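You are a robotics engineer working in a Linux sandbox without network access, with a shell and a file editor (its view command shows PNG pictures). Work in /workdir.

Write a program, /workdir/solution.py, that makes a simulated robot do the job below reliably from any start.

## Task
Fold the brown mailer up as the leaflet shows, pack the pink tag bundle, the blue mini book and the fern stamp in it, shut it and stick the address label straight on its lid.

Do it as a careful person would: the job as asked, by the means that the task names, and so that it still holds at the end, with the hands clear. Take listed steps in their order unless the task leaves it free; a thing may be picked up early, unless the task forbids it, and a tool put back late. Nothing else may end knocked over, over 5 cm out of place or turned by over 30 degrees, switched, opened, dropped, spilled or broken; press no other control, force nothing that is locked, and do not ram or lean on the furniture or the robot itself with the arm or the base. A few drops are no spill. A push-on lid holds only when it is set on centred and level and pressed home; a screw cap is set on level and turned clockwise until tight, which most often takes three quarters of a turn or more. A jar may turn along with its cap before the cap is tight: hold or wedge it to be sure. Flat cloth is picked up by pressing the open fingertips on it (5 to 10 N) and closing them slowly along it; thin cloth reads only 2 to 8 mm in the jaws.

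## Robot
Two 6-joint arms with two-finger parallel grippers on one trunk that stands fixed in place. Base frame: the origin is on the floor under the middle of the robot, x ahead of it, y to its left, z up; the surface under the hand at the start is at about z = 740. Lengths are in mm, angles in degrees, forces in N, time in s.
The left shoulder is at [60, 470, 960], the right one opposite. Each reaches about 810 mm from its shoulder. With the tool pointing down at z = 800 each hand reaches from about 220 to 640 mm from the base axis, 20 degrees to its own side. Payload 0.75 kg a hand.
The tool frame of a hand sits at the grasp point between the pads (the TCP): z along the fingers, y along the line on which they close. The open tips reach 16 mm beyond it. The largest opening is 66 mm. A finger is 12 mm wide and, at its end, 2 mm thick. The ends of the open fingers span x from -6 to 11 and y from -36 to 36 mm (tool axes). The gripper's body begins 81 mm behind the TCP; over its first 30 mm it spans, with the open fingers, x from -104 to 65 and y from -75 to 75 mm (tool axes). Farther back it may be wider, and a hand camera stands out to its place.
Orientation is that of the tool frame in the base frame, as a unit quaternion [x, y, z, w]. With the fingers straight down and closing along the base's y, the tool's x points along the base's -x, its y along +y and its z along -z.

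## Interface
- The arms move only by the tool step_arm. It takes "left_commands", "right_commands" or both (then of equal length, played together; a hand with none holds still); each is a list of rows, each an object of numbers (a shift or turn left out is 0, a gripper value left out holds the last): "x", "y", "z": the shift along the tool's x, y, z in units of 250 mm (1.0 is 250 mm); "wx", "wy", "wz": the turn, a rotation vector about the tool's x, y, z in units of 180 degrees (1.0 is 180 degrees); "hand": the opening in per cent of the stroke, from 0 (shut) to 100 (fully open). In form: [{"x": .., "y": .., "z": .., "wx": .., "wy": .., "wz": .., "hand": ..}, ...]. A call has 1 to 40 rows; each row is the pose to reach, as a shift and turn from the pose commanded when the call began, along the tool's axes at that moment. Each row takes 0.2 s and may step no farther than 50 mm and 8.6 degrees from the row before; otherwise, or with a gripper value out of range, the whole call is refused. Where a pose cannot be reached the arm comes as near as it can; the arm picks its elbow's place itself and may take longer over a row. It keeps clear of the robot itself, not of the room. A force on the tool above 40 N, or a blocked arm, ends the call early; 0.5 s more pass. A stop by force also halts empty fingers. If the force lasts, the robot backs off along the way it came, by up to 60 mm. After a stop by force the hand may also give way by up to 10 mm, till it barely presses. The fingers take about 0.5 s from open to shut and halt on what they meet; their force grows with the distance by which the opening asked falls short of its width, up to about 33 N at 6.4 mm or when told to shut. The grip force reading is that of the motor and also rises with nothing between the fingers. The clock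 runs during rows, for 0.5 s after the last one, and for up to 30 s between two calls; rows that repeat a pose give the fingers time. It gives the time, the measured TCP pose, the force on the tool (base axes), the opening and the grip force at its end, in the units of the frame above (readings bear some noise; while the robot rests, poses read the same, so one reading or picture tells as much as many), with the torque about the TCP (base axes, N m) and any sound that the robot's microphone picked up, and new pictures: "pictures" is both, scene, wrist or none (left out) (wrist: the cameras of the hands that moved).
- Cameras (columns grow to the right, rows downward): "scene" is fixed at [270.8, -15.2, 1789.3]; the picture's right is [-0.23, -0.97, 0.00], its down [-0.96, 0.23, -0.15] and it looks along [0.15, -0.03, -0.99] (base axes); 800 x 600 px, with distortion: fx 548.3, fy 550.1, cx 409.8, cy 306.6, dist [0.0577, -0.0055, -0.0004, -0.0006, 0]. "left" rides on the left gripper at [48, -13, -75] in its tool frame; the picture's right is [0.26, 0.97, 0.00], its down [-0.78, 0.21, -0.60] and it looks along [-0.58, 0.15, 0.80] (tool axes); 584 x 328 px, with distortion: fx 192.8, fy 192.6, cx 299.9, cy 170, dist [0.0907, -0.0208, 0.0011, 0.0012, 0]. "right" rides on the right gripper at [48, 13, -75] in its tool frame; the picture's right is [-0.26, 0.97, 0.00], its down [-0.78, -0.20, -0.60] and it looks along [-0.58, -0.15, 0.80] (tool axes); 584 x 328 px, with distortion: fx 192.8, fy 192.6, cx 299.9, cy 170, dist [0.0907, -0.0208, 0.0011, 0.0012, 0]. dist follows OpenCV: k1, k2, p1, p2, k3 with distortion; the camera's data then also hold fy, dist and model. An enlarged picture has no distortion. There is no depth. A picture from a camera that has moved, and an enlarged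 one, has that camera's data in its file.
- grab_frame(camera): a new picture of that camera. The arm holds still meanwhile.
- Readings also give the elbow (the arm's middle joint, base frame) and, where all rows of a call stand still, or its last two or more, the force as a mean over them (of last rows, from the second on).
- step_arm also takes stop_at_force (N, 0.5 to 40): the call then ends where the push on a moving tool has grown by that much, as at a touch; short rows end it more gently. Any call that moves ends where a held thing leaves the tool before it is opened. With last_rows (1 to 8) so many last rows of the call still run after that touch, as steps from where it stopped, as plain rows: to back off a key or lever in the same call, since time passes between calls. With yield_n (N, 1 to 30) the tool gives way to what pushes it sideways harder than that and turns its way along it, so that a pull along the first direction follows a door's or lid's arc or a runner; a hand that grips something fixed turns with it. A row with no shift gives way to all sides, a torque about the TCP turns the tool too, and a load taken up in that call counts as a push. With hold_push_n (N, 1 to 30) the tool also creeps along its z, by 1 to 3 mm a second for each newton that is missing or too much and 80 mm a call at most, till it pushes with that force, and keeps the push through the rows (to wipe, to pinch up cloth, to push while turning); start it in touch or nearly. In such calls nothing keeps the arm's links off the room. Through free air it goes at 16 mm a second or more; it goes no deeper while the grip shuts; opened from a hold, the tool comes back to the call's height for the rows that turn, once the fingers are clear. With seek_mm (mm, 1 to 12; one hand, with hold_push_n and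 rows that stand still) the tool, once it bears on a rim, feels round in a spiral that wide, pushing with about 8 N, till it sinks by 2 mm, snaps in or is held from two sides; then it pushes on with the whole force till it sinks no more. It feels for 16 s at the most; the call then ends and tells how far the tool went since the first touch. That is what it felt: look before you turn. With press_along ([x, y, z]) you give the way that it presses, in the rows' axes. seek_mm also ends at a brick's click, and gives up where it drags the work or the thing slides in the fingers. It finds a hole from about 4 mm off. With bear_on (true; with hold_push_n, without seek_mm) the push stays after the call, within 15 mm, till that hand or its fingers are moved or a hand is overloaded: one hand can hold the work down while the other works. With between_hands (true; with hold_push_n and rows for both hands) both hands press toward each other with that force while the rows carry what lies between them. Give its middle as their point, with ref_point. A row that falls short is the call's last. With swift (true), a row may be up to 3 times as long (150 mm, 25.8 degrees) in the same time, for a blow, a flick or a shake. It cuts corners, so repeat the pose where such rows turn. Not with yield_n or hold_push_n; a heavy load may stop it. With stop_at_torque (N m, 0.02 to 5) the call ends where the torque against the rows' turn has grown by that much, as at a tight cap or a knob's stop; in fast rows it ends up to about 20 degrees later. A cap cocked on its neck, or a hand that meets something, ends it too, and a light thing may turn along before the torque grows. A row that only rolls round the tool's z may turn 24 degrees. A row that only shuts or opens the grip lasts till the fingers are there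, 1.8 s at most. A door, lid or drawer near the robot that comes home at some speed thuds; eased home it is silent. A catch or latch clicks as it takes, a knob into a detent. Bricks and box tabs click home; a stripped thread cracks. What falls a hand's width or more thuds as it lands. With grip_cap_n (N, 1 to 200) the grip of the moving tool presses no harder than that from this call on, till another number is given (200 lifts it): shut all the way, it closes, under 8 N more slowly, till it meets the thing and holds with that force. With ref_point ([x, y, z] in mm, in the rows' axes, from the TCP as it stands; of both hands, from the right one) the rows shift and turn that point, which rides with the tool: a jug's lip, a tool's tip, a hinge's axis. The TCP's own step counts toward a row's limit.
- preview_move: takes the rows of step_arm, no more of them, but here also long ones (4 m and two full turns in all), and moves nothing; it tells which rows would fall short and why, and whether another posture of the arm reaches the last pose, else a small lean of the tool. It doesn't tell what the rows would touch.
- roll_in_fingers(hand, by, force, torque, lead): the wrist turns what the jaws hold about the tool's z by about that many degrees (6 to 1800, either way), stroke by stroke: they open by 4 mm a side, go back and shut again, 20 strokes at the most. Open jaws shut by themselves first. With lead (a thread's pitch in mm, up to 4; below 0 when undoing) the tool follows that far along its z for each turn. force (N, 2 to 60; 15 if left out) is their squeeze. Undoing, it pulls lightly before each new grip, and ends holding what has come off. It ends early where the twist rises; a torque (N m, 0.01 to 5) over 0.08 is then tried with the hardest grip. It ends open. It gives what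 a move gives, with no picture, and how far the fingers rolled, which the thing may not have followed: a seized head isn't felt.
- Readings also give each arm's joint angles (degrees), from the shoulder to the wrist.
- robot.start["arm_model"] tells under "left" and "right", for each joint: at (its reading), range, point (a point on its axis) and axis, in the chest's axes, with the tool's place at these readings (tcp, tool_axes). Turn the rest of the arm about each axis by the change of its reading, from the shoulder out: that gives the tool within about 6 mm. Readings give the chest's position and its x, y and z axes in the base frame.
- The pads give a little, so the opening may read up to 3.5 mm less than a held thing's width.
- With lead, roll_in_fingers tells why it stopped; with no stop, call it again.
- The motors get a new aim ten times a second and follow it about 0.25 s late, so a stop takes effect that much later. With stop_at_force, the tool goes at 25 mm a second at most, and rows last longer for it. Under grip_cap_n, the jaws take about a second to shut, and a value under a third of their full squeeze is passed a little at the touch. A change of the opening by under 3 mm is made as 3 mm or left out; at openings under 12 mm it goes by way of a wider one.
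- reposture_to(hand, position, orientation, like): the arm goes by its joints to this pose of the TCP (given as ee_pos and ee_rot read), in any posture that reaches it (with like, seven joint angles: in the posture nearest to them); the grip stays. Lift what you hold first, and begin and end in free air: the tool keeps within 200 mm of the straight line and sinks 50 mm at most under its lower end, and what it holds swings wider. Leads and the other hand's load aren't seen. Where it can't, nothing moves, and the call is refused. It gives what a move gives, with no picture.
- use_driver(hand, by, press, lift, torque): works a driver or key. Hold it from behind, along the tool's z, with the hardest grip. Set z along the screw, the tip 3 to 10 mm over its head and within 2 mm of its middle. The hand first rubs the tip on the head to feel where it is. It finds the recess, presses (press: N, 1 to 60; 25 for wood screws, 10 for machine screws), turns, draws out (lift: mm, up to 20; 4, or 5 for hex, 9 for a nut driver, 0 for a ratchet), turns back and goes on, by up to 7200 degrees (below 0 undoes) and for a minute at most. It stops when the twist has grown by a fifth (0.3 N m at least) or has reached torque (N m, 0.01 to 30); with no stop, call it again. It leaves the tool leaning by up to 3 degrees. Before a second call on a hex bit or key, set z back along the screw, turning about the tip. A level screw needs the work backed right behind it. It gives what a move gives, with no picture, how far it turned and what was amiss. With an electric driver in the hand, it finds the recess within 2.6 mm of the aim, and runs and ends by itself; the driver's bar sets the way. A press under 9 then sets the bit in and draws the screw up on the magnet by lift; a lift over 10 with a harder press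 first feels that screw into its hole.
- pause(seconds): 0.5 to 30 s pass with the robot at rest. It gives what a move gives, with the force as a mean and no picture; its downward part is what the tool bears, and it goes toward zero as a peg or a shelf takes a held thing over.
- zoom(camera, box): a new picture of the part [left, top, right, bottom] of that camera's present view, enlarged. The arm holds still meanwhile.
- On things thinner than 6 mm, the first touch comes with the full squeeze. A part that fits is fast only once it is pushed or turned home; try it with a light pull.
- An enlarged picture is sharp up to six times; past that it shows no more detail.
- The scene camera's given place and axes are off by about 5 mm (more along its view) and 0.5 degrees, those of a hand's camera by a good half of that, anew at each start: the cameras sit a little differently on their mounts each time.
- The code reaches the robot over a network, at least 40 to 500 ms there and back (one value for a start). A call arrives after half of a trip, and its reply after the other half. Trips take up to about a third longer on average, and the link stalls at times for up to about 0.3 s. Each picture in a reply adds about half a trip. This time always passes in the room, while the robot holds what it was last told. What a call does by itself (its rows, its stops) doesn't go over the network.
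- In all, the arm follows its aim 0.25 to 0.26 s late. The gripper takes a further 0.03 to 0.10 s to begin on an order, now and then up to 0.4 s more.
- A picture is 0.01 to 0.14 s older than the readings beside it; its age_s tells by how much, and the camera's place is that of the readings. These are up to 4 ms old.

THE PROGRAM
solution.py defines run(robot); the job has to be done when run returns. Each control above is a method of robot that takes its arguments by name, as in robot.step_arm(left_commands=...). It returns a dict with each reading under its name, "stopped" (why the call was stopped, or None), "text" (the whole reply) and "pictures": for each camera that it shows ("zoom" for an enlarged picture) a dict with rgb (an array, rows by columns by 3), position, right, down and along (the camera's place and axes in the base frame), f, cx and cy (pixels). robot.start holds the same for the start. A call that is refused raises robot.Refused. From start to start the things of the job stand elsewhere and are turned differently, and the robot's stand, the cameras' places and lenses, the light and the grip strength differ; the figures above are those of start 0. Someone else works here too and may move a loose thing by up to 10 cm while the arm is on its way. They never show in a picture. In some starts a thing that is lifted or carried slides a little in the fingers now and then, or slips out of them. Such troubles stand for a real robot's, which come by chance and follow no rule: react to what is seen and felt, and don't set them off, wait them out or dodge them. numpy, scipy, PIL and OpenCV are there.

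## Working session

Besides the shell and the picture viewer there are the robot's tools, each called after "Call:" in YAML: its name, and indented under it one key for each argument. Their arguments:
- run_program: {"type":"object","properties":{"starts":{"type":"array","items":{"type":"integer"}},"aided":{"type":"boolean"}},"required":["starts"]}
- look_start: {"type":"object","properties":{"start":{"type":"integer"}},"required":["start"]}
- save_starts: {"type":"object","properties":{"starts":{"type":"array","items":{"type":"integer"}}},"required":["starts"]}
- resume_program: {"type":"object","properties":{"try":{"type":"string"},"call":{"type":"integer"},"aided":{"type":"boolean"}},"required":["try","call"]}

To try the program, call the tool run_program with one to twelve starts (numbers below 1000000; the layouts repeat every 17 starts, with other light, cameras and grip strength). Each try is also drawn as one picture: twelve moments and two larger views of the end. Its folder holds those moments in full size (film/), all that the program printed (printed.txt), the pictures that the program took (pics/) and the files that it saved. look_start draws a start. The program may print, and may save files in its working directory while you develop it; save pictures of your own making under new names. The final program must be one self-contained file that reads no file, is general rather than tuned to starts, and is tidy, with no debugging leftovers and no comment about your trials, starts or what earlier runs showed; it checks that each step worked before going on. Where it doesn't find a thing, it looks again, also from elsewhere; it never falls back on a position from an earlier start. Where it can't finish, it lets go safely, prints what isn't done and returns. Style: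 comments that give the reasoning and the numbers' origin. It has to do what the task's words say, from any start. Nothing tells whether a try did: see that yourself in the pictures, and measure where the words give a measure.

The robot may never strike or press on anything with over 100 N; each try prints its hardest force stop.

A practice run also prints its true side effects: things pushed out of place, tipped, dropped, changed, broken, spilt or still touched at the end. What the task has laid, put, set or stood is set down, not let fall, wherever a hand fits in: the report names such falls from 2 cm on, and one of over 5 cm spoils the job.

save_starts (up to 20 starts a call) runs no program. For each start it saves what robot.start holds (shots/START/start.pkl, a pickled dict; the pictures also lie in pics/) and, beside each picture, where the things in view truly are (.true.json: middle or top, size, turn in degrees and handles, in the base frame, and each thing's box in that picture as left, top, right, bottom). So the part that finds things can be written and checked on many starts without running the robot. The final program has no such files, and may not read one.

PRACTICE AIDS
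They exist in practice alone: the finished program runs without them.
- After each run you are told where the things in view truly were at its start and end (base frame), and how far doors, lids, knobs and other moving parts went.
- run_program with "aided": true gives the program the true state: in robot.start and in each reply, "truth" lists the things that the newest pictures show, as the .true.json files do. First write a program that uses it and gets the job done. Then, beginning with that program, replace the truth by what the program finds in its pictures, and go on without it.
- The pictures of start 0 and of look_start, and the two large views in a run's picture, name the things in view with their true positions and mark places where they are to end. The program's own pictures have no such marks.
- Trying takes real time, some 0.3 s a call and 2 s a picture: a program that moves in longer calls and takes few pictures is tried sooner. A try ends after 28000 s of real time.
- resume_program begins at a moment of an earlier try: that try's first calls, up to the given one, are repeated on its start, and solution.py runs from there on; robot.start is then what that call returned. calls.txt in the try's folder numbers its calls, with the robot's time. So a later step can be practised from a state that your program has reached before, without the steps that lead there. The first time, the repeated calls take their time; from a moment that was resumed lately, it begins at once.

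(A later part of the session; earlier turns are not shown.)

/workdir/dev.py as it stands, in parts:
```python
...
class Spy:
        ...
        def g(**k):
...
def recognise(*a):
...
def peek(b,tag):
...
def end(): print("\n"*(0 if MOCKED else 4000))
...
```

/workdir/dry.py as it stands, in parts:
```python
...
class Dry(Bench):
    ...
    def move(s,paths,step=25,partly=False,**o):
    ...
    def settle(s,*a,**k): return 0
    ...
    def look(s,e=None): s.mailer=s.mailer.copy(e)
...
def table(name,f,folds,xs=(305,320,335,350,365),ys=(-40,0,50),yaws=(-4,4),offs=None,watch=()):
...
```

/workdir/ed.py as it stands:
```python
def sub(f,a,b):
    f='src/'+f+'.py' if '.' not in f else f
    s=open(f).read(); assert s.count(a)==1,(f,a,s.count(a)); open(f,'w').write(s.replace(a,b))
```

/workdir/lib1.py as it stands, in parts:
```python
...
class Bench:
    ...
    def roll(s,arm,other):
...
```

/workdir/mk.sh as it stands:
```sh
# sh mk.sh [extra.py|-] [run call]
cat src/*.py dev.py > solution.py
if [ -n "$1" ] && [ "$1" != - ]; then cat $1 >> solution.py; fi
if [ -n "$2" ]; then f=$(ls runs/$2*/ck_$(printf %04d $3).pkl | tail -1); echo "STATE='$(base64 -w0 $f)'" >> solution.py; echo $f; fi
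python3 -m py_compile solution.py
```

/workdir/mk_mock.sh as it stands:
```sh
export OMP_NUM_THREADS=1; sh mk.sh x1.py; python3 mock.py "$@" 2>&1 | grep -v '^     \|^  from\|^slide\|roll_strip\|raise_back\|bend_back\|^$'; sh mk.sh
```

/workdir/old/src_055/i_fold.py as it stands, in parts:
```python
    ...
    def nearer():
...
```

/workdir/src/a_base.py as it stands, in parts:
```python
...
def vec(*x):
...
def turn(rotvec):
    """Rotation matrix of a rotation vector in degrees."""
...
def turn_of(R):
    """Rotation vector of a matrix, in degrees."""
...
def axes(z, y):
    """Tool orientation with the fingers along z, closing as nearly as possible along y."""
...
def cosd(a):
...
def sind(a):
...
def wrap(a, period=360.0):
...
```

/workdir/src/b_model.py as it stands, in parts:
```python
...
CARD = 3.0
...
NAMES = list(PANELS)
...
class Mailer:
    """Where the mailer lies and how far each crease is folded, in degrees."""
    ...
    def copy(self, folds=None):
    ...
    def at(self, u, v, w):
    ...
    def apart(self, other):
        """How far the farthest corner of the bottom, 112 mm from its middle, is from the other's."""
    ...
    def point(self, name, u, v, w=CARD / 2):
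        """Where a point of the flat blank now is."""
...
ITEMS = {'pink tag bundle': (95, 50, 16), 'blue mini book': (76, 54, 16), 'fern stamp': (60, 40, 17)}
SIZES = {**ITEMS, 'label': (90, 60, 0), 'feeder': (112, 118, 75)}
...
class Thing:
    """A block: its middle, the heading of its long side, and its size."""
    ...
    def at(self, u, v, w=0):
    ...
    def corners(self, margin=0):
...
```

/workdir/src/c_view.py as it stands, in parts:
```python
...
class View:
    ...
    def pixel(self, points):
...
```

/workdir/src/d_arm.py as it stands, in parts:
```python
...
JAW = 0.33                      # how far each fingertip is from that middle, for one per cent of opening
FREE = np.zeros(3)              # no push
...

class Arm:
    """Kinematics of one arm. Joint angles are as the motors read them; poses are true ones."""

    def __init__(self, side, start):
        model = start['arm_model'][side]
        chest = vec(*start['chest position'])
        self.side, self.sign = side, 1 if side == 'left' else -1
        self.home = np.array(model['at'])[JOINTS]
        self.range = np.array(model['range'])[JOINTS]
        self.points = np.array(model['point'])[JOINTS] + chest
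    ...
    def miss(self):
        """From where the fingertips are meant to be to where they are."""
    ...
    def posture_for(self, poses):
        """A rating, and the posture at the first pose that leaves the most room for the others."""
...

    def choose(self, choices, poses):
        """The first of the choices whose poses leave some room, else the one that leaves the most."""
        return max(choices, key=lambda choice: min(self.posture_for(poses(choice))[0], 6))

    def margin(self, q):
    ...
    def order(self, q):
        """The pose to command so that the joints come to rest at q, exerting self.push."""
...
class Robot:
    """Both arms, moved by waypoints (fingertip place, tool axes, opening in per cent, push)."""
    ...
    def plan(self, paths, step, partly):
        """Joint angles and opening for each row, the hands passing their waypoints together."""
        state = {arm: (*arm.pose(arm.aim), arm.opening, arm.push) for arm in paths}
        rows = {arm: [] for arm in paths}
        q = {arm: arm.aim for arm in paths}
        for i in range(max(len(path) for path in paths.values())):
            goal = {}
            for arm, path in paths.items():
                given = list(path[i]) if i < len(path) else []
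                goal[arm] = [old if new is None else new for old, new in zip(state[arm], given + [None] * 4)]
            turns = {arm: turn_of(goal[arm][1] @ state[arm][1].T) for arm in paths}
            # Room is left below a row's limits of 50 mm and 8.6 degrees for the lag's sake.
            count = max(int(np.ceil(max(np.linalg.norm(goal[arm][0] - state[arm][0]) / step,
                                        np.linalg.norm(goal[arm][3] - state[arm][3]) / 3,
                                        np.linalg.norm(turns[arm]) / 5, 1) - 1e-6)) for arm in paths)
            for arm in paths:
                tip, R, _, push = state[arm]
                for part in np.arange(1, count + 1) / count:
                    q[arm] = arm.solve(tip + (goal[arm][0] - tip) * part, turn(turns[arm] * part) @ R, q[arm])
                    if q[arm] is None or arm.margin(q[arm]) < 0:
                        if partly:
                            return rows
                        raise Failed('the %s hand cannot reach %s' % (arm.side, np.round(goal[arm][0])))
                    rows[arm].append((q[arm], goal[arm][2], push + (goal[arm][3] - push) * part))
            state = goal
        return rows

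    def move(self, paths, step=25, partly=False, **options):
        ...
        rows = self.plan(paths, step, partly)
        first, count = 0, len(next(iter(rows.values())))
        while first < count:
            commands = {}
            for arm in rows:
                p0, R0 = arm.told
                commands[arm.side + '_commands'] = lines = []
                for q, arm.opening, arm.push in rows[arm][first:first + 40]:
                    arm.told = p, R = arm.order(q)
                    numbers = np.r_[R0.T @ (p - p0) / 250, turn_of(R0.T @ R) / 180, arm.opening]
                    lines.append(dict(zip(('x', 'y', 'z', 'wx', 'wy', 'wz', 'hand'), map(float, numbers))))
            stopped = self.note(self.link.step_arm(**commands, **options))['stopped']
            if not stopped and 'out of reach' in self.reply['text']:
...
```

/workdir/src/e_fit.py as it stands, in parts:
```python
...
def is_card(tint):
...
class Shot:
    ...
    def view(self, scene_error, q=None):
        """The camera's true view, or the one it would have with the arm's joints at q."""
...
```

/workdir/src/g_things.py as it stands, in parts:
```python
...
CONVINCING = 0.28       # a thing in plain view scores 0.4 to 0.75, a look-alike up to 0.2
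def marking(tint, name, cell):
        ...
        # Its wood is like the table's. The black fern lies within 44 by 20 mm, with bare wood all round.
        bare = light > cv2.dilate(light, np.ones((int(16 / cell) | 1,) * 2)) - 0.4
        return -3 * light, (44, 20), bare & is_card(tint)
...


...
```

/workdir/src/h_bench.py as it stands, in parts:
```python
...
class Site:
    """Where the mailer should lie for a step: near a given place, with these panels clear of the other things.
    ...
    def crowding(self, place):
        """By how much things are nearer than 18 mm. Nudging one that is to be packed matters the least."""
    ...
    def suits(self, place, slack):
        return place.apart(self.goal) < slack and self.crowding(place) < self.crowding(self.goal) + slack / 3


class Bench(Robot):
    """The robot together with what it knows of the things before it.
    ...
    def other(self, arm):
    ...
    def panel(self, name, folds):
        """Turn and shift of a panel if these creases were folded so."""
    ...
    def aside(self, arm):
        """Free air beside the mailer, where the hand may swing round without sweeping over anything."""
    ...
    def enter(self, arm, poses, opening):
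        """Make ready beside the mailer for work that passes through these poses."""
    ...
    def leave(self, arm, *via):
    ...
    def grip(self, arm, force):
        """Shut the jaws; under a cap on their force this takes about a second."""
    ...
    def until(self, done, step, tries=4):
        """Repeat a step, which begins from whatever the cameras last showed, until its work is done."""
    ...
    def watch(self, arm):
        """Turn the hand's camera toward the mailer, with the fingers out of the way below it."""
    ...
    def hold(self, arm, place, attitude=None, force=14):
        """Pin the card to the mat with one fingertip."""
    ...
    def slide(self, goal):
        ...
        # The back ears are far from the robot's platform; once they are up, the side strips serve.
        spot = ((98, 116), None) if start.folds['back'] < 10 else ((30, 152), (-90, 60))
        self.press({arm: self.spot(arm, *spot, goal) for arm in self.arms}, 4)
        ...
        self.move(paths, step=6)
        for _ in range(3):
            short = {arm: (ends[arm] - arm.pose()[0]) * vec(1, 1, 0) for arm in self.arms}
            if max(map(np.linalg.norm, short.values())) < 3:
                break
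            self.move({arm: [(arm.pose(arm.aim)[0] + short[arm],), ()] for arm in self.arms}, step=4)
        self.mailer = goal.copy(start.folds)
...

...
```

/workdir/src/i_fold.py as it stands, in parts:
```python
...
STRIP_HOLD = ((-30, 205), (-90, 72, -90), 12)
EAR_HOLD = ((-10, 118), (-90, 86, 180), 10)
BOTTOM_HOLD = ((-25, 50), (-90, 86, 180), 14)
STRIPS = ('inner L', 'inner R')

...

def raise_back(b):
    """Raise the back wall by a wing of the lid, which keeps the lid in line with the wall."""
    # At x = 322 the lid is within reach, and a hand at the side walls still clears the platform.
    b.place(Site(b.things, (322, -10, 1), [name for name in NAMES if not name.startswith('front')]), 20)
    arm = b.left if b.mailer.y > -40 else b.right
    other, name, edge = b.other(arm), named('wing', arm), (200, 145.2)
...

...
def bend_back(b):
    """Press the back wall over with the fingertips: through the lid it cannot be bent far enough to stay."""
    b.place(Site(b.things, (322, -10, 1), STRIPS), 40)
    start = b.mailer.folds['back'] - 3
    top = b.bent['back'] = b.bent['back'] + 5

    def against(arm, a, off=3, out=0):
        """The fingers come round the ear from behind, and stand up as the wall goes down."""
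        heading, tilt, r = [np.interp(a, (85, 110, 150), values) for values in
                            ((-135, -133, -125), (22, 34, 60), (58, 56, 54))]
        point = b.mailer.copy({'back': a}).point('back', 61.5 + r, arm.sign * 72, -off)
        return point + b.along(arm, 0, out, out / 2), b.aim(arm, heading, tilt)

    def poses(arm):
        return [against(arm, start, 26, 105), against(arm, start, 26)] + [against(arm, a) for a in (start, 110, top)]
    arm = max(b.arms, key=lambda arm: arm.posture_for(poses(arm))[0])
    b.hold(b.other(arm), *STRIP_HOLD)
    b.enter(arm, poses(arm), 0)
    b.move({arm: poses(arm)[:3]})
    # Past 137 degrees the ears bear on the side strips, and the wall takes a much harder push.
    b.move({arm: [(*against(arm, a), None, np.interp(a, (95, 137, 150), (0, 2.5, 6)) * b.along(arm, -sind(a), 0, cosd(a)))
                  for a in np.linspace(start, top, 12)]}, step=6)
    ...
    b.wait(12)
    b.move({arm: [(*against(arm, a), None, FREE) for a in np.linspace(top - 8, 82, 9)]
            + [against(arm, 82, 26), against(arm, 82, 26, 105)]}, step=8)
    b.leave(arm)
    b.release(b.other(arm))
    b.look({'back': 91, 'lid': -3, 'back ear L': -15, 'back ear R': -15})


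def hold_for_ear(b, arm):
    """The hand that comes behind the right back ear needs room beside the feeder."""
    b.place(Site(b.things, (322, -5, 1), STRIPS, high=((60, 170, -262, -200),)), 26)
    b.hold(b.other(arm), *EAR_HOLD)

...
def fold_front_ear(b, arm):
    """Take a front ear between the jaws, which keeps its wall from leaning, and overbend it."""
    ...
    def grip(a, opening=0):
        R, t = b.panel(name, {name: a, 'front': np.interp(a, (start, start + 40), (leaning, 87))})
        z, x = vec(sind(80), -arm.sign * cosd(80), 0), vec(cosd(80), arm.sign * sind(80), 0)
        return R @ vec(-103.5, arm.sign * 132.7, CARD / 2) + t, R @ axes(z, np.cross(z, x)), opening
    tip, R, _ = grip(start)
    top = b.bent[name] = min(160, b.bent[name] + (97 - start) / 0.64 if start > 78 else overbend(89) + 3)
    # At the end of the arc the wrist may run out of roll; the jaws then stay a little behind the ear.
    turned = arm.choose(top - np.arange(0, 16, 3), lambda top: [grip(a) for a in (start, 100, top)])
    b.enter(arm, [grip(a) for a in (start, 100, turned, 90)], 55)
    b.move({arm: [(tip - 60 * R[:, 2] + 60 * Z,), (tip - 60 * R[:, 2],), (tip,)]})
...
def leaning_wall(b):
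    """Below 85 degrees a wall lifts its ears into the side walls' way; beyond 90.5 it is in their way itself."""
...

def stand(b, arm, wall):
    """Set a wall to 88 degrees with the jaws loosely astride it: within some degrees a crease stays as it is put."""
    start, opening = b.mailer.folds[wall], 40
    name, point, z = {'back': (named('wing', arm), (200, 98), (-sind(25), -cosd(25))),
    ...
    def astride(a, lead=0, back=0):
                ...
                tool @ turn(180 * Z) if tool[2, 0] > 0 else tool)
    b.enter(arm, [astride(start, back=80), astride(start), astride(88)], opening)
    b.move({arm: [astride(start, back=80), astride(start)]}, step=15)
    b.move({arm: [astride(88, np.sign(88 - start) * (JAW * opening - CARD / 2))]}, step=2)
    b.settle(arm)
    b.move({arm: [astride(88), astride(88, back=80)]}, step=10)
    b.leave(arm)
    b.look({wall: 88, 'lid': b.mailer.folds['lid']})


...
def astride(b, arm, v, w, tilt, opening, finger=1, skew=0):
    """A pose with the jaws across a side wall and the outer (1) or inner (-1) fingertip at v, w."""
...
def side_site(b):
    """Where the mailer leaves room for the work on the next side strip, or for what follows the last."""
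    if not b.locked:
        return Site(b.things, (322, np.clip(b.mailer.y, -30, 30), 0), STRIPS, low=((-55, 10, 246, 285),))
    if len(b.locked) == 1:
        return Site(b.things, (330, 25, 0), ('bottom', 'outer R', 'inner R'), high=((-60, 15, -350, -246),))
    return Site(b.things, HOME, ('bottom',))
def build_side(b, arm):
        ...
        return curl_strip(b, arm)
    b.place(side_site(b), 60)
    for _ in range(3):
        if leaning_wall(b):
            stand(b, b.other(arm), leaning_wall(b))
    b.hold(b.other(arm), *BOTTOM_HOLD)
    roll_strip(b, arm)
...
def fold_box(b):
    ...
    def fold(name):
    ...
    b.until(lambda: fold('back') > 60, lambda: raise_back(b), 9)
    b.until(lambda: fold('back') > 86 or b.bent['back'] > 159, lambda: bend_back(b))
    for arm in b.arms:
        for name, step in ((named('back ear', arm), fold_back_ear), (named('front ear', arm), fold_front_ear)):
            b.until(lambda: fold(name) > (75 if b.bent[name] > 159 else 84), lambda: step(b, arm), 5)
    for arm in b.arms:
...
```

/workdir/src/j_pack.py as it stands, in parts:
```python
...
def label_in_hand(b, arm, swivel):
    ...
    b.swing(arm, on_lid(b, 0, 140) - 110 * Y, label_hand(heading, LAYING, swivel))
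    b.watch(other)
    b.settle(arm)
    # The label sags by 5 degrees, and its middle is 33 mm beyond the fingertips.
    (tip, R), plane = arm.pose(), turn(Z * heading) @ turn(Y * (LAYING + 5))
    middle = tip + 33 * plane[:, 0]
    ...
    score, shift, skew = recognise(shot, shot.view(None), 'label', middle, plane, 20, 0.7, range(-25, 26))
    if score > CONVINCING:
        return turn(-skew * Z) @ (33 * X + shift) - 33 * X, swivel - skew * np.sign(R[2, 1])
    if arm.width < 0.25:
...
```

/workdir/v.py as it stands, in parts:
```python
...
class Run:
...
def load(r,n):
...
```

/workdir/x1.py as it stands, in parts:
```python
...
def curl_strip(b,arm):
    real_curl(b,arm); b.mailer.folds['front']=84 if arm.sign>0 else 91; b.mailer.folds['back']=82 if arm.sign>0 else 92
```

```bash
cd /workdir; export OMP_NUM_THREADS=1; cat > e.py <<'E'
from ed import sub
sub('src/d_arm.py','''                    arm.told = p, R = arm.order(q)
''','''                    arm.told = p, R = one_row(arm.told, arm.order(q))
''')
sub('src/d_arm.py','''class Arm:
''','''def one_row(start, goal):
    """The pose on the way to the goal that one row may reach: 50 mm and 8.6 degrees are the limits."""
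    shift, turning = goal[0] - start[0], turn_of(goal[1] @ start[1].T)
    part = 1 / max(1, np.linalg.norm(shift) / 49, np.linalg.norm(turning) / 8.4)
    return start[0] + part * shift, turn(part * turning) @ start[1]


class Arm:
''')
sub('src/d_arm.py','''            # Room is left below a row's limits of 50 mm and 8.6 degrees for the lag's sake.
''','''            # Room is left below a row's limits for the lag's sake.
''')
sub('src/h_bench.py','''        return place.apart(self.goal) < slack and self.crowding(place) < self.crowding(self.goal) + slack / 3
''','''        """Toward the robot there is little to spare, and each degree of yaw brings an ear 2.5 mm nearer."""
        return (place.apart(self.goal) < slack and place.x - 2.5 * abs(place.yaw) > self.goal.x - 24
                and self.crowding(place) < self.crowding(self.goal) + slack / 3)
''')
sub('src/h_bench.py',"((30, 152), (-90, 60))","((5, 152), (-90, 60))")
f='src/i_fold.py'
sub(f,"EAR_HOLD = ((-10, 118)","EAR_HOLD = ((-20, 118)")
sub(f,"b.look({'back': 91, 'lid': -3, 'back ear L': -15, 'back ear R': -15})","b.look({'back': 89, 'front': 84, 'lid': 0, 'back ear L': -20, 'back ear R': -20})")
sub(f,"Site(b.things, (322, -5, 1), STRIPS, high","Site(b.things, (342, -5, 0), STRIPS, high")
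sub(f,'''        R, t = b.panel(name, {name: a, 'front': np.interp(a, (start, start + 40), (leaning, 87))})
        z, x = vec(sind(80), -arm.sign * cosd(80), 0), vec(cosd(80), arm.sign * sind(80), 0)
        return R @ vec(-103.5, arm.sign * 132.7, CARD / 2) + t, R @ axes(z, np.cross(z, x)), opening
''','''        """The jaws stand the wall up as they turn; leaning 7 degrees toward the crease spares the wrist some roll."""
        place = b.mailer.copy({name: a, 'front': np.interp(a, (start, start + 40), (leaning, 87))})
        R, _ = b.panel(name, {name: a, 'front': 87})
        return place.point(name, -103.5, arm.sign * 132.7), R @ axes((cosd(7), arm.sign * sind(7), 0), arm.sign * Z), opening
''')
sub(f,'''    turned = arm.choose(top - np.arange(0, 16, 3), lambda top: [grip(a) for a in (start, 100, top)])
''','''    turned = arm.choose(np.arange(top, 130, -2), lambda top: [grip(a) for a in (start, 100, top)], 2.5)
''')
sub('src/d_arm.py','''    def choose(self, choices, poses):
        """The first of the choices whose poses leave some room, else the one that leaves the most."""
        return max(choices, key=lambda choice: min(self.posture_for(poses(choice))[0], 6))
''','''    def choose(self, choices, poses, enough=6):
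        """The first of the choices whose poses leave enough room, else the one that leaves the most."""
        return max(choices, key=lambda choice: min(self.posture_for(poses(choice))[0], enough))
''')
sub(f,'''def stand(b, arm, wall):
    """Set a wall to 88 degrees with the jaws loosely astride it: within some degrees a crease stays as it is put."""
''','''def set_wall(b, arm, wall, angle):
    """Move a wall with the jaws loosely astride it: within some 15 degrees, friction keeps a crease as it is put."""
''')
sub(f,'''    b.enter(arm, [astride(start, back=80), astride(start), astride(88)], opening)
    b.move({arm: [astride(start, back=80), astride(start)]}, step=15)
    b.move({arm: [astride(88, np.sign(88 - start) * (JAW * opening - CARD / 2))]}, step=2)
    b.settle(arm)
    b.move({arm: [astride(88), astride(88, back=80)]}, step=10)
    b.leave(arm)
    b.look({wall: 88, 'lid': b.mailer.folds['lid']})
''','''    b.enter(arm, [astride(start, back=80), astride(start), astride(angle)], opening)
    b.move({arm: [astride(start, back=80), astride(start)]}, step=15)
    b.move({arm: [astride(angle, np.sign(angle - start) * (JAW * opening - CARD / 2))]}, step=2)
    b.settle(arm)
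    b.move({arm: [astride(angle), astride(angle, back=80)]}, step=10)
    b.leave(arm)
    b.look({wall: angle, 'lid': b.mailer.folds['lid']})
''')
sub(f,"(322, np.clip(b.mailer.y, -30, 30), 0)","(342, np.clip(b.mailer.y, -30, 30), 0)")
sub(f,"(330, 25, 0), ('bottom'","(342, 25, 0), ('bottom'")
sub(f,'''    b.place(side_site(b), 60)
    for _ in range(3):
        if leaning_wall(b):
            stand(b, b.other(arm), leaning_wall(b))
''','''    for _ in range(3):
        b.place(side_site(b), 60)
        if leaning_wall(b) and not b.locked:
            set_wall(b, b.other(arm), leaning_wall(b), 88)
''')
sub(f,'''lambda: bend_back(b))
''','''lambda: bend_back(b))
    # Until the sides go up, the lid leans back, out of the hands' way.
    b.until(lambda: fold('back') < 83, lambda: set_wall(b, b.left, 'back', 76))
''')
E
PYTHONPATH=. python3 e.py; cat > t75.py <<'E'
from dry import *
import v
W={'front':78,'back':76,'front ear L':-30,'front ear R':-30,'back ear L':-20,'back ear R':-20}
for i in(0,1): table('front ear %d'%i,lambda b:fold_front_ear(b,b.arms[i]),W,xs=(318,330,342,355),watch=('lid','flap','wing L','wing R'))
W['back']=82
for i in (0,1):
    def f(b):
        b.arms=[b.arms[i]]; bend_back(b)
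    table('bend %d'%i,f,W,xs=(295,305,315,325,335),ys=(-25,-10,10,30,60))
E
python3 t75.py; for s in 0 1 2 3 4 5 6 7 8 9 10 11 12 13 14 15 16; do python3 - <<E
import json
T={}
for c in('scene','left','right'):
    T.update({t['name']:t for t in json.load(open('shots/$s/pics/000_%s.true.json'%c))['things']})
print($s,[(n[:4],round(T[n]['centre'][0]),round(T[n]['centre'][1]),T[n]['yaw']) for n in('address label','fern stamp','pink tag bundle','blue mini book') if n in T])
E
done
```

```text
front ear 0
  y -40    3/  9/ 30     4/  9/ 30     2/ 13/ 30     3/ 23/ 30 press:1272
  y   0    3/  9/ 30     4/  9/ 30     2/ 13/ 30     2/ 23/ 30 press:1272
  y  50    3/  9/ 30     3/  9/ 30     3/ 13/ 30     3/ 23/ 30 press:1272
front ear 1
  y -40    3/  9/ 30     3/  9/ 30     2/ 13/ 30     2/ 23/ 30 press:1272
  y   0    3/  9/ 30     4/  9/ 30     4/ 13/ 30     2/ 23/ 30 press:1272
  y  50    3/  9/ 30     4/  9/ 30     3/ 13/ 30     3/ 23/ 30 press:1272
bend 0
  y -25   -9/ -1    -9/  9    -9/ 19    -9/ 29    -9/ 39 
  y -10    2/ -1    -9/  9    -9/ 19    -9/ 29    -9/ 39 
  y  10    4/ -1     2/  9    -9/ 19    -9/ 29    -9/ 39 
  y  30    6/ -1     4/  9     2/ 19    -9/ 29    -9/ 39 
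  y  60    9/ -1     7/  9     5/ 19     3/ 29     0/ 39 
bend 1
  y -25    6/ -1     4/  9     1/ 19    -9/ 29    -9/ 39 
  y -10    4/ -1     2/  9    -9/ 19    -9/ 29    -9/ 39 
  y  10    2/ -1    -9/  9    -9/ 19    -9/ 29    -9/ 39 
  y  30   -9/ -1    -9/  9    -9/ 19    -9/ 29    -9/ 39 
  y  60   -9/ -1    -9/  9    -9/ 19    -9/ 29    -9/ 39 
0 [('addr', 495, -374, -71.0), ('fern', 393, 274, 42.0), ('pink', 476, 286, -85.0), ('blue', 567, 329, -153.0)]
1 [('addr', 422, -306, -98.0), ('fern', 319, 349, -8.0), ('pink', 409, 372, -71.0), ('blue', 505, 379, -99.0)]
2 [('addr', 378, -333, -109.0), ('fern', 336, 392, -90.0), ('pink', 434, 333, -90.0), ('blue', 545, 329, 68.0)]
3 [('addr', 434, -364, -100.0), ('fern', 389, 274, 96.0), ('pink', 489, 337, -91.0), ('blue', 568, 337, -81.0)]
4 [('addr', 362, -446, -112.0), ('fern', 307, 278, -53.0), ('pink', 423, 306, -69.0), ('blue', 547, 287, 21.0)]
5 [('addr', 403, -382, -60.0), ('fern', 354, 337, -81.0), ('pink', 434, 328, -90.0), ('blue', 542, 295, 105.0)]
6 [('addr', 463, -277, -118.0), ('fern', 355, 401, 43.0), ('pink', 465, 350, -93.0), ('blue', 562, 365, -102.0)]
7 [('addr', 494, -429, -53.0), ('fern', 354, 334, -9.0), ('pink', 466, 357, -101.0), ('blue', 568, 340, -75.0)]
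8 [('addr', 412, -326, -81.0), ('fern', 359, 321, -77.0), ('pink', 432, 343, -98.0), ('blue', 527, 372, 157.0)]
9 [('addr', 424, -454, -60.0), ('fern', 362, 216, 84.0), ('pink', 452, 308, 137.0), ('blue', 579, 289, 81.0)]
10 [('addr', 474, -335, -61.0), ('fern', 377, 341, 160.0), ('pink', 478, 359, -87.0), ('blue', 577, 381, -126.0)]
11 [('addr', 415, -287, -93.0), ('fern', 317, 384, 22.0), ('pink', 397, 358, -95.0), ('blue', 518, 405, 115.0)]
12 [('addr', 360, -397, -87.0), ('fern', 301, 296, 91.0), ('pink', 429, 337, -74.0), ('blue', 544, 279, -156.0)]
13 [('addr', 408, -386, -73.0), ('fern', 371, 286, -13.0), ('pink', 476, 329, -91.0), ('blue', 547, 353, -86.0)]
14 [('addr', 356, -355, -91.0), ('fern', 305, 394, 147.0), ('pink', 417, 371, 78.0), ('blue', 528, 382, -106.0)]
15 [('addr', 467, -340, -101.0), ('fern', 373, 380, -32.0), ('pink', 501, 339, -115.0), ('blue', 600, 365, 80.0)]
16 [('addr', 380, -379, -65.0), ('fern', 297, 290, -36.0), ('pink', 447, 401, -108.0), ('blue', 540, 340, 75.0)]
```

```bash
cd /workdir; export OMP_NUM_THREADS=1; cat > e.py <<'E'
from ed import sub
f='src/i_fold.py'
sub(f,'''def raise_back(b):
''','''def back_site(b):
    """The hand that is to reach behind the back wall, and a site on its side of the table, if things leave room there."""
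    sites = {b.left: Site(b.things, (314, 35, 3), STRIPS),
             b.right: Site(b.things, (314, -30, -3), STRIPS, high=((90, 200, -245, -100),))}
    return max(sites.items(), key=lambda option: option[0].sign * option[1].goal.y)


def raise_back(b):
''')
sub(f,'''    # At x = 322 the lid is within reach, and a hand at the side walls still clears the platform.
    b.place(Site(b.things, (322, -10, 1), [name for name in NAMES if not name.startswith('front')]), 20)
''','''    # At x = 322 the lid is within reach, and a hand on a side strip still clears the platform.
    flat = [name for name in NAMES if not name.startswith('front')]
    b.place(Site(b.things, (322, back_site(b)[1].goal.y, 1), flat), 20)
''')
sub(f,'''    b.place(Site(b.things, (322, -10, 1), STRIPS), 40)
    start = b.mailer.folds['back'] - 3
    top = b.bent['back'] = b.bent['back'] + 5

    def against(arm, a, off=3, out=0):
''','''    arm, site = back_site(b)
    start, top = b.mailer.folds['back'] - 3, b.bent['back'] + 5

    def against(a, off=3, out=0):
''')
sub(f,"arm.sign * 72, -off)","arm.sign * 75, -off)")
sub(f,'''    def poses(arm):
        return [against(arm, start, 26, 105), against(arm, start, 26)] + [against(arm, a) for a in (start, 110, top)]
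    arm = max(b.arms, key=lambda arm: arm.posture_for(poses(arm))[0])
    b.hold(b.other(arm), *STRIP_HOLD)
    b.enter(arm, poses(arm), 0)
    b.move({arm: poses(arm)[:3]})
''','''    def poses():
        return [against(start, 20, 105), against(start, 20)] + [against(a) for a in (start, 110, top)]
    b.place(site, 60 if arm.posture_for(poses())[0] > 3 else 14)
    b.hold(b.other(arm), *STRIP_HOLD)
    b.enter(arm, poses(), 0)
    b.move({arm: poses()[:3]})
''')
sub(f,"(*against(arm, a), None, np.interp","(*against(a), None, np.interp")
sub(f,'''    b.move({arm: [(*against(arm, a), None, FREE) for a in np.linspace(top - 8, 82, 9)]
            + [against(arm, 82, 26), against(arm, 82, 26, 105)]}, step=8)
''','''    b.bent['back'] = top
    b.move({arm: [(*against(a), None, FREE) for a in np.linspace(top - 8, 82, 9)]
            + [against(82, 20), against(82, 20, 105)]}, step=8)
''')
E
PYTHONPATH=. python3 e.py; cat > t75.py <<'E'
from dry import *
import v
def things(k):
    T={}
    for c in('scene','left','right'): T.update({t['name']:t for t in json.load(open(f'shots/{k}/pics/000_{c}.true.json'))['things']})
    D={n:Thing(T[n]['centre'],T[n]['yaw']+90*(T[n]['size'][1]>T[n]['size'][0]),SIZES[n]) for n in ITEMS}
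    L=Thing(T['address label']['centre'],wrap(T['address label']['yaw']+90,180),SIZES['label']); D['feeder']=Thing(L.at(38,0),L.yaw,SIZES['feeder']); D['label']=L
    return D
v.Site=Site
for k in range(17):
    b=Dry(k,Mailer(320,0,0,{'front':87,'back':82}),things=things(k)); a,s=back_site(b); g=s.goal
    e=Site(b.things, (342, -5, 0), STRIPS, high=((60, 170, -262, -200),))
    b.mailer.y=e.goal.y; sd=side_site(b); b.locked={b.left}; s2=side_site(b); b.locked=set()
    out=[]
    for dx,w in((0,g.yaw),(10,-2)):
        b.mailer=Mailer(g.x+dx,g.y,w,{'front':87,'back':82}); b.low={}; b.bent['back']=151
        try: bend_back(b); out.append([round(x[0]) for x in b.low.values()])
        except Failed as f: out.append('F')
    print(k,a.side,g.x,g.y,round(s.crowding(g)),out,'ears',e.goal.x,e.goal.y,round(e.crowding(e.goal)),'side',sd.goal.x,sd.goal.y,round(sd.crowding(sd.goal)),s2.goal.x,s2.goal.y,round(s2.crowding(s2.goal)))
E
python3 t75.py
```

```text
0 right 314 -30 0 [[11, 47], [9, 53]] ears 342 -25 0 side 342 -37 0 342 25 0
1 left 314 35 0 [[11, 47], [5, 37]] ears 342 35 0 side 342 22 0 342 37 0
2 left 314 35 0 [[12, 47], [5, 37]] ears 342 3 0 side 342 3 0 342 81 0
3 left 304 35 0 [[13, 37], [7, 27]] ears 342 -21 1 side 342 -25 0 342 25 0
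4 right 314 -30 0 [[11, 47], [9, 53]] ears 342 -25 0 side 342 -61 0 342 25 0
5 left 314 35 0 [[12, 47], [5, 37]] ears 342 -5 0 side 342 -5 0 342 33 0
6 left 314 35 0 [[12, 47], [5, 37]] ears 342 63 0 side 342 30 0 342 25 0
7 left 314 35 0 [[12, 47], [5, 37]] ears 342 -5 0 side 342 -5 0 342 25 0
8 left 314 19 0 [[10, 47], [3, 37]] ears 342 27 1 side 332 -9 3 342 65 0
9 left 304 91 0 [[14, 37], [11, 27]] ears 342 -77 2 side 342 -118 0 342 25 0
10 left 314 35 0 [[11, 47], [5, 37]] ears 342 39 0 side 342 22 0 342 25 0
11 left 314 35 0 [[11, 47], [5, 37]] ears 332 51 3 side 332 30 0 332 29 0
12 right 314 -30 0 [[11, 47], [9, 53]] ears 342 -5 0 side 342 -37 0 342 33 0
13 right 314 -30 0 [[11, 47], [9, 53]] ears 342 -5 0 side 342 -37 0 342 25 0
14 left 314 35 0 [[11, 47], [5, 37]] ears 342 -5 0 side 342 -5 0 342 73 0
15 left 314 35 0 [[11, 47], [5, 37]] ears 342 3 0 side 342 3 0 342 25 0
16 right 314 -14 0 [[10, 47], [7, 53]] ears 342 -5 2 side 332 -45 0 342 49 0
```

```bash
cd /workdir; export OMP_NUM_THREADS=1; cat > e.py <<'E'
from ed import sub
f='src/i_fold.py'
sub(f,"STRIPS = ('inner L', 'inner R')","STRIPS = ('inner L', 'outer L', 'outer R', 'inner R')")
sub(f,'''    sites = {b.left: Site(b.things, (314, 35, 3), STRIPS),
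             b.right: Site(b.things, (314, -30, -3), STRIPS, high=((90, 200, -245, -100),))}
''','''    sites = {b.left: Site(b.things, (316, 35, 2), STRIPS, dxs=(0,)),
             b.right: Site(b.things, (316, -30, -2), STRIPS, high=((90, 200, -245, -100),), dxs=(0,))}
''')
E
PYTHONPATH=. python3 e.py; python3 t75.py | cut -c1-60 | head -10
cat > t76.py <<'E'
from v import *
import v
old=v.marking
def mk(kind,size,thr):
    def marking(tint,name,cell):
        if name!='fern stamp': return old(tint,name,cell)
        light=tint[...,0]; k=np.ones((int(size/cell)|1,)*2)
        ref=cv2.dilate(light,k) if kind=='d' else cv2.morphologyEx(light,cv2.MORPH_CLOSE,k)
        return -3*light,(44,20),(light>ref-thr)&is_card(tint)
    return marking
def mk2(size,thr):
    def marking(tint,name,cell):
        light=tint[...,0]; k=np.ones((int(size/cell)|1,)*2)
        ink=cv2.morphologyEx(light,cv2.MORPH_BLACKHAT,k)
        return 3*ink,(44,20),(ink<thr)&is_card(tint)
    return marking
variants=[mk('d',16,.4),mk('d',10,.4),mk('c',16,.3),mk2(16,.3)]
for run in sorted(glob.glob('runs/063_*')):
    r=Run(run[5:]); seen=0
    for f in r.looks:
        d=pickle.load(open(f,'rb'))
        if d['kind']!='spot' or d['name']!='fern stamp' or seen>4: continue
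        seen+=1
        if seen==2: continue
        d=load(r,int(f[-8:-4])); s=d['S'][0]; g=Thing(*d['guess'],SIZES['fern stamp']); view=s.view(r.se); out=[]
        for m in variants:
            v.marking=m
            a=(30,0.7,range(-20,21,2)) if s.arm else (340,1.5,range(-90,90,4))
            sc,sh,yw=recognise(s,view,'fern stamp',g.at(0,0,8.5),turn(Z*g.yaw),*a); p=g.at(*sh)
            # best false positive: paint the stamp out
            t0=s.tint; t=t0.copy(); poly=cv2.convexHull(view.pixel(Thing(p,g.yaw+yw,g.size).corners(-3)).astype(np.int32)); mask=np.zeros(t.shape[:2],np.uint8); cv2.fillPoly(mask,[poly],1)
            t[mask>0]=np.median(t[mask>0],0); s.tint=t
            fs=recognise(s,view,'fern stamp',g.at(0,0,8.5),turn(Z*g.yaw),*a)[0]; s.tint=t0
            out.append('%.2f/%.2f (%3.0f,%3.0f)'%(sc,fs,*p[:2]))
        print(run[9:],f[-8:-4],'l' if s.arm else 's',*out)
E
time python3 t76.py
```

```text
0 right 316 -30 0 [[10, 45], [8, 55]] ears 342 -25 0 side 34
1 left 316 35 0 [[10, 45], [4, 39]] ears 342 35 0 side 342 2
2 left 316 35 0 [[10, 45], [4, 39]] ears 342 3 0 side 342 3 
3 right 316 -30 0 [[10, 45], [8, 55]] ears 342 -21 1 side 34
4 right 316 -30 0 [[10, 45], [8, 55]] ears 342 -25 0 side 34
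5 left 316 35 0 [[10, 45], [4, 39]] ears 342 -5 0 side 342 -
6 left 316 35 0 [[10, 45], [4, 39]] ears 342 63 0 side 342 3
7 left 316 35 0 [[10, 45], [4, 39]] ears 342 -5 0 side 342 -
8 left 316 19 0 [[9, 45], [3, 39]] ears 342 27 1 side 332 -9
9 right 316 -78 0 [[13, 45], [11, 55]] ears 342 -77 2 side 3
start1 0074 s 0.54/0.12 (324,345) 0.54/0.12 (324,345) 0.53/0.12 (324,345) 0.55/0.14 (324,345)
start10 0074 s 0.52/0.20 (374,340) 0.52/0.20 (374,340) 0.50/0.19 (374,340) 0.53/0.21 (374,340)
start12 0074 s 0.54/0.15 (301,298) 0.54/0.15 (301,298) 0.53/0.23 (301,298) 0.54/0.21 (301,298)
start13 0074 s 0.57/0.18 (373,284) 0.57/0.18 (373,284) 0.55/0.18 (373,284) 0.55/0.19 (373,284)
start13 0728 l 0.45/0.17 (378,284) 0.49/0.21 (378,284) 0.50/0.23 (378,284) 0.50/0.20 (378,284)
start13 0748 s 0.54/0.18 (392,286) 0.54/0.18 (392,286) 0.54/0.19 (392,286) 0.55/0.21 (392,286)
start13 0751 l 0.22/0.05 (390,288) 0.53/0.08 (390,286) 0.60/0.14 (390,288) 0.59/0.16 (390,288)
start14 0074 s 0.48/0.13 (308,391) 0.48/0.13 (308,391) 0.47/0.15 (308,391) 0.48/0.21 (308,391)
start15 0074 s 0.51/0.23 (365,382) 0.51/0.23 (365,382) 0.49/0.22 (365,382) 0.49/0.27 (365,382)
start15 0721 l 0.59/0.21 (365,383) 0.59/0.25 (365,383) 0.59/0.24 (365,383) 0.59/0.20 (365,383)
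start16 0074 s 0.54/0.19 (294,291) 0.54/0.20 (294,291) 0.53/0.20 (294,291) 0.53/0.21 (294,291)
start16 0707 l 0.59/0.20 (293,291) 0.59/0.28 (293,291) 0.59/0.26 (293,291) 0.59/0.25 (293,291)
start3 0074 s 0.57/0.15 (382,277) 0.57/0.15 (382,277) 0.51/0.22 (382,277) 0.53/0.19 (382,277)
start5 0074 s 0.47/0.15 (347,333) 0.47/0.18 (347,333) 0.50/0.32 (347,333) 0.51/0.25 (347,333)
start6 0074 s 0.50/0.27 (349,399) 0.50/0.27 (349,399) 0.45/0.27 (349,399) 0.45/0.28 (349,399)
start7 0074 s 0.55/0.16 (360,330) 0.55/0.17 (360,330) 0.53/0.30 (360,330) 0.54/0.22 (360,330)
start8 0074 s 0.51/0.14 (355,319) 0.51/0.14 (355,319) 0.52/0.14 (355,319) 0.53/0.16 (355,319)
real	2m27.478s
user	2m24.876s
sys	0m5.816s
```

```bash
cd /workdir; export OMP_NUM_THREADS=1; cat > e.py <<'E'
from ed import sub
sub('src/g_things.py',"int(16 / cell) | 1","int(10 / cell) | 1")
f='src/j_pack.py'
sub(f,'''    b.watch(other)
    b.settle(arm)
''','''    b.watch(other)
    b.move({other: [(b.aside(other) + vec(40, -70, 110),)]})
    b.settle(arm)
''')
sub(f,'''    if score > CONVINCING:
''','''    b.leave(other)
    if score > CONVINCING:
''')
E
PYTHONPATH=. python3 e.py; sed -i 's/b.mailer.folds\[.front.\]=84/b.mailer.folds["front"]=84/' x1.py; time sh mk_mock.sh 1 9
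cat > x3.py <<'E'
Bench.place=lambda *a:None
m2=Robot.move
def move2(b,paths,*a,**k):
    f=sys._getframe(1)
    if f.f_code.co_name=='roll_strip' and k.get('step')==2:
        peek(b,'before'); m2(b,paths,*a,**k); peek(b,'iron %s'%next(iter(paths)).miss()); b.nxt=True
    elif getattr(b,'nxt',0):
        arm=next(iter(paths))
        for p in paths[arm][1:]:
            m2(b,{arm:[p]},*a,**k); peek(b,'then %s'%arm.miss())
        end(); raise SystemExit
    else: m2(b,paths,*a,**k)
Robot.move=move2
E
sh mk.sh x3.py 063_start8 693
```

```text
MOCK call 201 move<move<fold_front_ear left limit [  62.   26.  105.   -5.   39. -172.]
MOCK call 228 move<move<fold_front_ear right limit [  66.   35.   88.   -4.   47. -171.]
MOCK call 283 move<move<curl_strip hands near 13.0
  FAILED at 625 shut_lid:1919
start 1 t 1204 calls 625
MOCK call 228 move<move<fold_front_ear right limit [  59.   21.  115.   -5.   34. -171.]
rating -98.4 left swing<curl_strip<curl_strip F=87 B=84 FeL=89 BeL=89 iL=21 FeR=89 BeR=89 @342,-118,0.0
  FAILED at 292 build_side:1739>curl_strip:2290>curl_strip:1644>enter:1183>swing:2277>swing:548
start 9 t 627 calls 292
runs/063_start8/ck_0693.pkl
real	0m22.045s
user	0m21.450s
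sys	0m0.283s
```

```bash
cd /workdir; export OMP_NUM_THREADS=1; cat > e.py <<'E'
from ed import sub
sub('src/i_fold.py','''        return Site(b.things, (342, np.clip(b.mailer.y, -30, 30), 0), STRIPS, low=((-55, 10, 246, 285),))
''','''        far, near = (Site(b.things, (x, np.clip(b.mailer.y, -30, 30), 0), STRIPS, low=((-55, 10, 246, 285),))
                     for x in (342, 322))
        # Far to the right, the left hand has no reach to spare.
        return far if far.goal.y > -70 else near
''')
E
PYTHONPATH=. python3 e.py; sed -i 's/else 91;/else 89;/; s/else 92$/else 89/' x1.py; sh mk_mock.sh 1 9 4; sh mk.sh x3.py 063_start8 693
```

```text
MOCK call 201 move<move<fold_front_ear left limit [  62.   26.  105.   -5.   39. -172.]
MOCK call 228 move<move<fold_front_ear right limit [  66.   35.   88.   -4.   47. -171.]
MOCK call 283 move<move<curl_strip hands near 13.0
MOCK call 644 move<move<peel_label right feeder 5
label style 0 tilt 46
655 label in hand (1, array([0., 0., 0.]), 0) (array([0., 0., 0.]), np.float64(0.0)) width 2.2
The label lies 0 degrees off straight.
The mailer is folded, packed, shut and labelled.
start 1 t 1338 calls 700
MOCK call 228 move<move<fold_front_ear right limit [  59.   21.  115.   -5.   34. -171.]
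label style 0 tilt 46
654 label in hand (1, array([0., 0., 0.]), 0) (array([0., 0., 0.]), np.float64(0.0)) width 2.2
The label lies 0 degrees off straight.
The mailer is folded, packed, shut and labelled.
start 9 t 1346 calls 699
label style 0 tilt 46
668 label in hand (1, array([0., 0., 0.]), 0) (array([0., 0., 0.]), np.float64(0.0)) width 2.2
The label lies 0 degrees off straight.
The mailer is folded, packed, shut and labelled.
start 4 t 1359 calls 713
runs/063_start8/ck_0693.pkl
```

Call:
resume_program:
  try: "063_start8"
  call: 693
  aided: true

```text
start 8: the program ran to its end; ended at 1321 s after 42 calls; force stops 0; side effects: none; picture: runs/064_start8/film.png
truly, at the start (base frame, mm): brown mailer middle [266.0, 2.0, 741.0], turned -117.0 degrees; pink tag bundle middle [432.0, 343.0, 748.0], turned -98.0 degrees; brown mailer inside top [270.0, 0.0, 743.0], turned -117.0 degrees; blue mini book middle [527.0, 372.0, 748.0], turned 157.0 degrees; fern stamp middle [359.0, 321.0, 748.0], turned -77.0 degrees; address label middle [412.0, -326.0, 815.0], turned -81.0 degrees; brown mailer back wall middle [354.0, -43.0, 741.0], turned to -0.0 degrees (shut 90.0, open 0.0); brown mailer right back ear middle [299.0, -147.0, 741.0], turned to 0.0 degrees (shut 90.0, open 0.0); brown mailer lid middle [440.0, -87.0, 741.0], turned to -0.0 degrees (shut 90.0, open 0.0); brown mailer right lid wing middle [390.0, -184.0, 741.0], turned to 0.0 degrees (shut 90.0, open 0.0); brown mailer left back ear middle [406.0, 63.0, 741.0], turned to 0.0 degrees (shut 90.0, open 0.0); brown mailer right outer wall middle [207.0, -114.0, 741.0], turned to 0.0 degrees (shut 90.0, open 0.0); brown mailer left lid wing middle [489.0, 11.0, 741.0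], turned to 0.0 degrees (shut 90.0, open 0.0); brown mailer right wall top middle [189.0, -150.0, 741.0], turned to 0.0 degrees (shut 90.0, open 0.0); brown mailer left outer wall middle [325.0, 117.0, 741.0], turned to 0.0 degrees (shut 90.0, open 0.0); brown mailer tuck flap middle [522.0, -129.0, 741.0], turned to -0.0 degrees (shut 90.0, open 0.0)
truly, at the end (base frame, mm): brown mailer middle [386.0, 117.0, 741.0], turned -133.0 degrees; pink tag bundle middle [432.0, 343.0, 748.0], turned -98.0 degrees; brown mailer inside top [388.0, 114.0, 743.0], turned -133.0 degrees; blue mini book middle [527.0, 372.0, 748.0], turned 157.0 degrees; fern stamp middle [359.0, 321.0, 748.0], turned -77.0 degrees; address label middle [412.0, -326.0, 815.0], turned -81.0 degrees; label feeder middle [449.0, -320.0, 777.0], turned -81.0 degrees; brown mailer right lid wing middle [359.0, -8.0, 874.0], turned to -0.8 degrees (shut 90.0, open 0.0); brown mailer left front ear middle [422.0, 206.0, 778.0], turned to 89.5 degrees (shut 90.0, open 0.0); brown mailer left wall top middle [448.0, 182.0, 815.0], turned to 80.9 degrees (shut 90.0, open 0.0); brown mailer right inner wall middle [265.0, -11.0, 821.0], turned to 18.4 degrees (shut 90.0, open 0.0); brown mailer front wall middle [340.0, 160.0, 778.0], turned to 88.2 degrees (shut 90.0, open 0.0); brown mailer left outer wall middle [450.0, 185.0, 778.0], turned to 89.7 degrees (shut 90.0, open 0.0); brown mailer left inner wall middle [445.0, 180.0, 780.0], turned to 98.4 degrees (shut 90.0, open 0.0); brown mailer left lid wing middle [508.0, 152.0, 875.0], turned to 1.5 degrees (shut 90.0, open 0.0); brown mailer right wall top middle [280.0, 5.0, 789.0], turned to 1.1 degrees (shut 90.0, open 0.0)
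truly, parts that move: brown mailer back wall turns from 90 (shut) to 0 (open) degrees: -0 at the start, -0 to 148 on the way, 88.2 at the end; brown mailer right back ear turns from 90 (shut) to 0 (open) degrees: 0 at the start, -27.8 to 149.7 on the way, 88.2 at the end; brown mailer lid turns from 90 (shut) to 0 (open) degrees: -0 at the start, -3.4 to 8.8 on the way, -0.3 at the end; brown mailer right lid wing turns from 90 (shut) to 0 (open) degrees: 0 at the start, -1.1 to 0 on the way, -0.8 at the end; brown mailer left back ear turns from 90 (shut) to 0 (open) degrees: 0 at the start, -14.3 to 148.9 on the way, 89.5 at the end; brown mailer right outer wall turns from 90 (shut) to 0 (open) degrees: 0 at the start, -2.6 to 76.8 on the way, 38.9 at the end; brown mailer left lid wing turns from 90 (shut) to 0 (open) degrees: 0 at the start, -6 to 30.3 on the way, 1.5 at the end; brown mailer right wall top turns from 90 (shut) to 0 (open) degrees: 0 at the start, -1.1 to 14.3 on the way, 1.1 at the end
```

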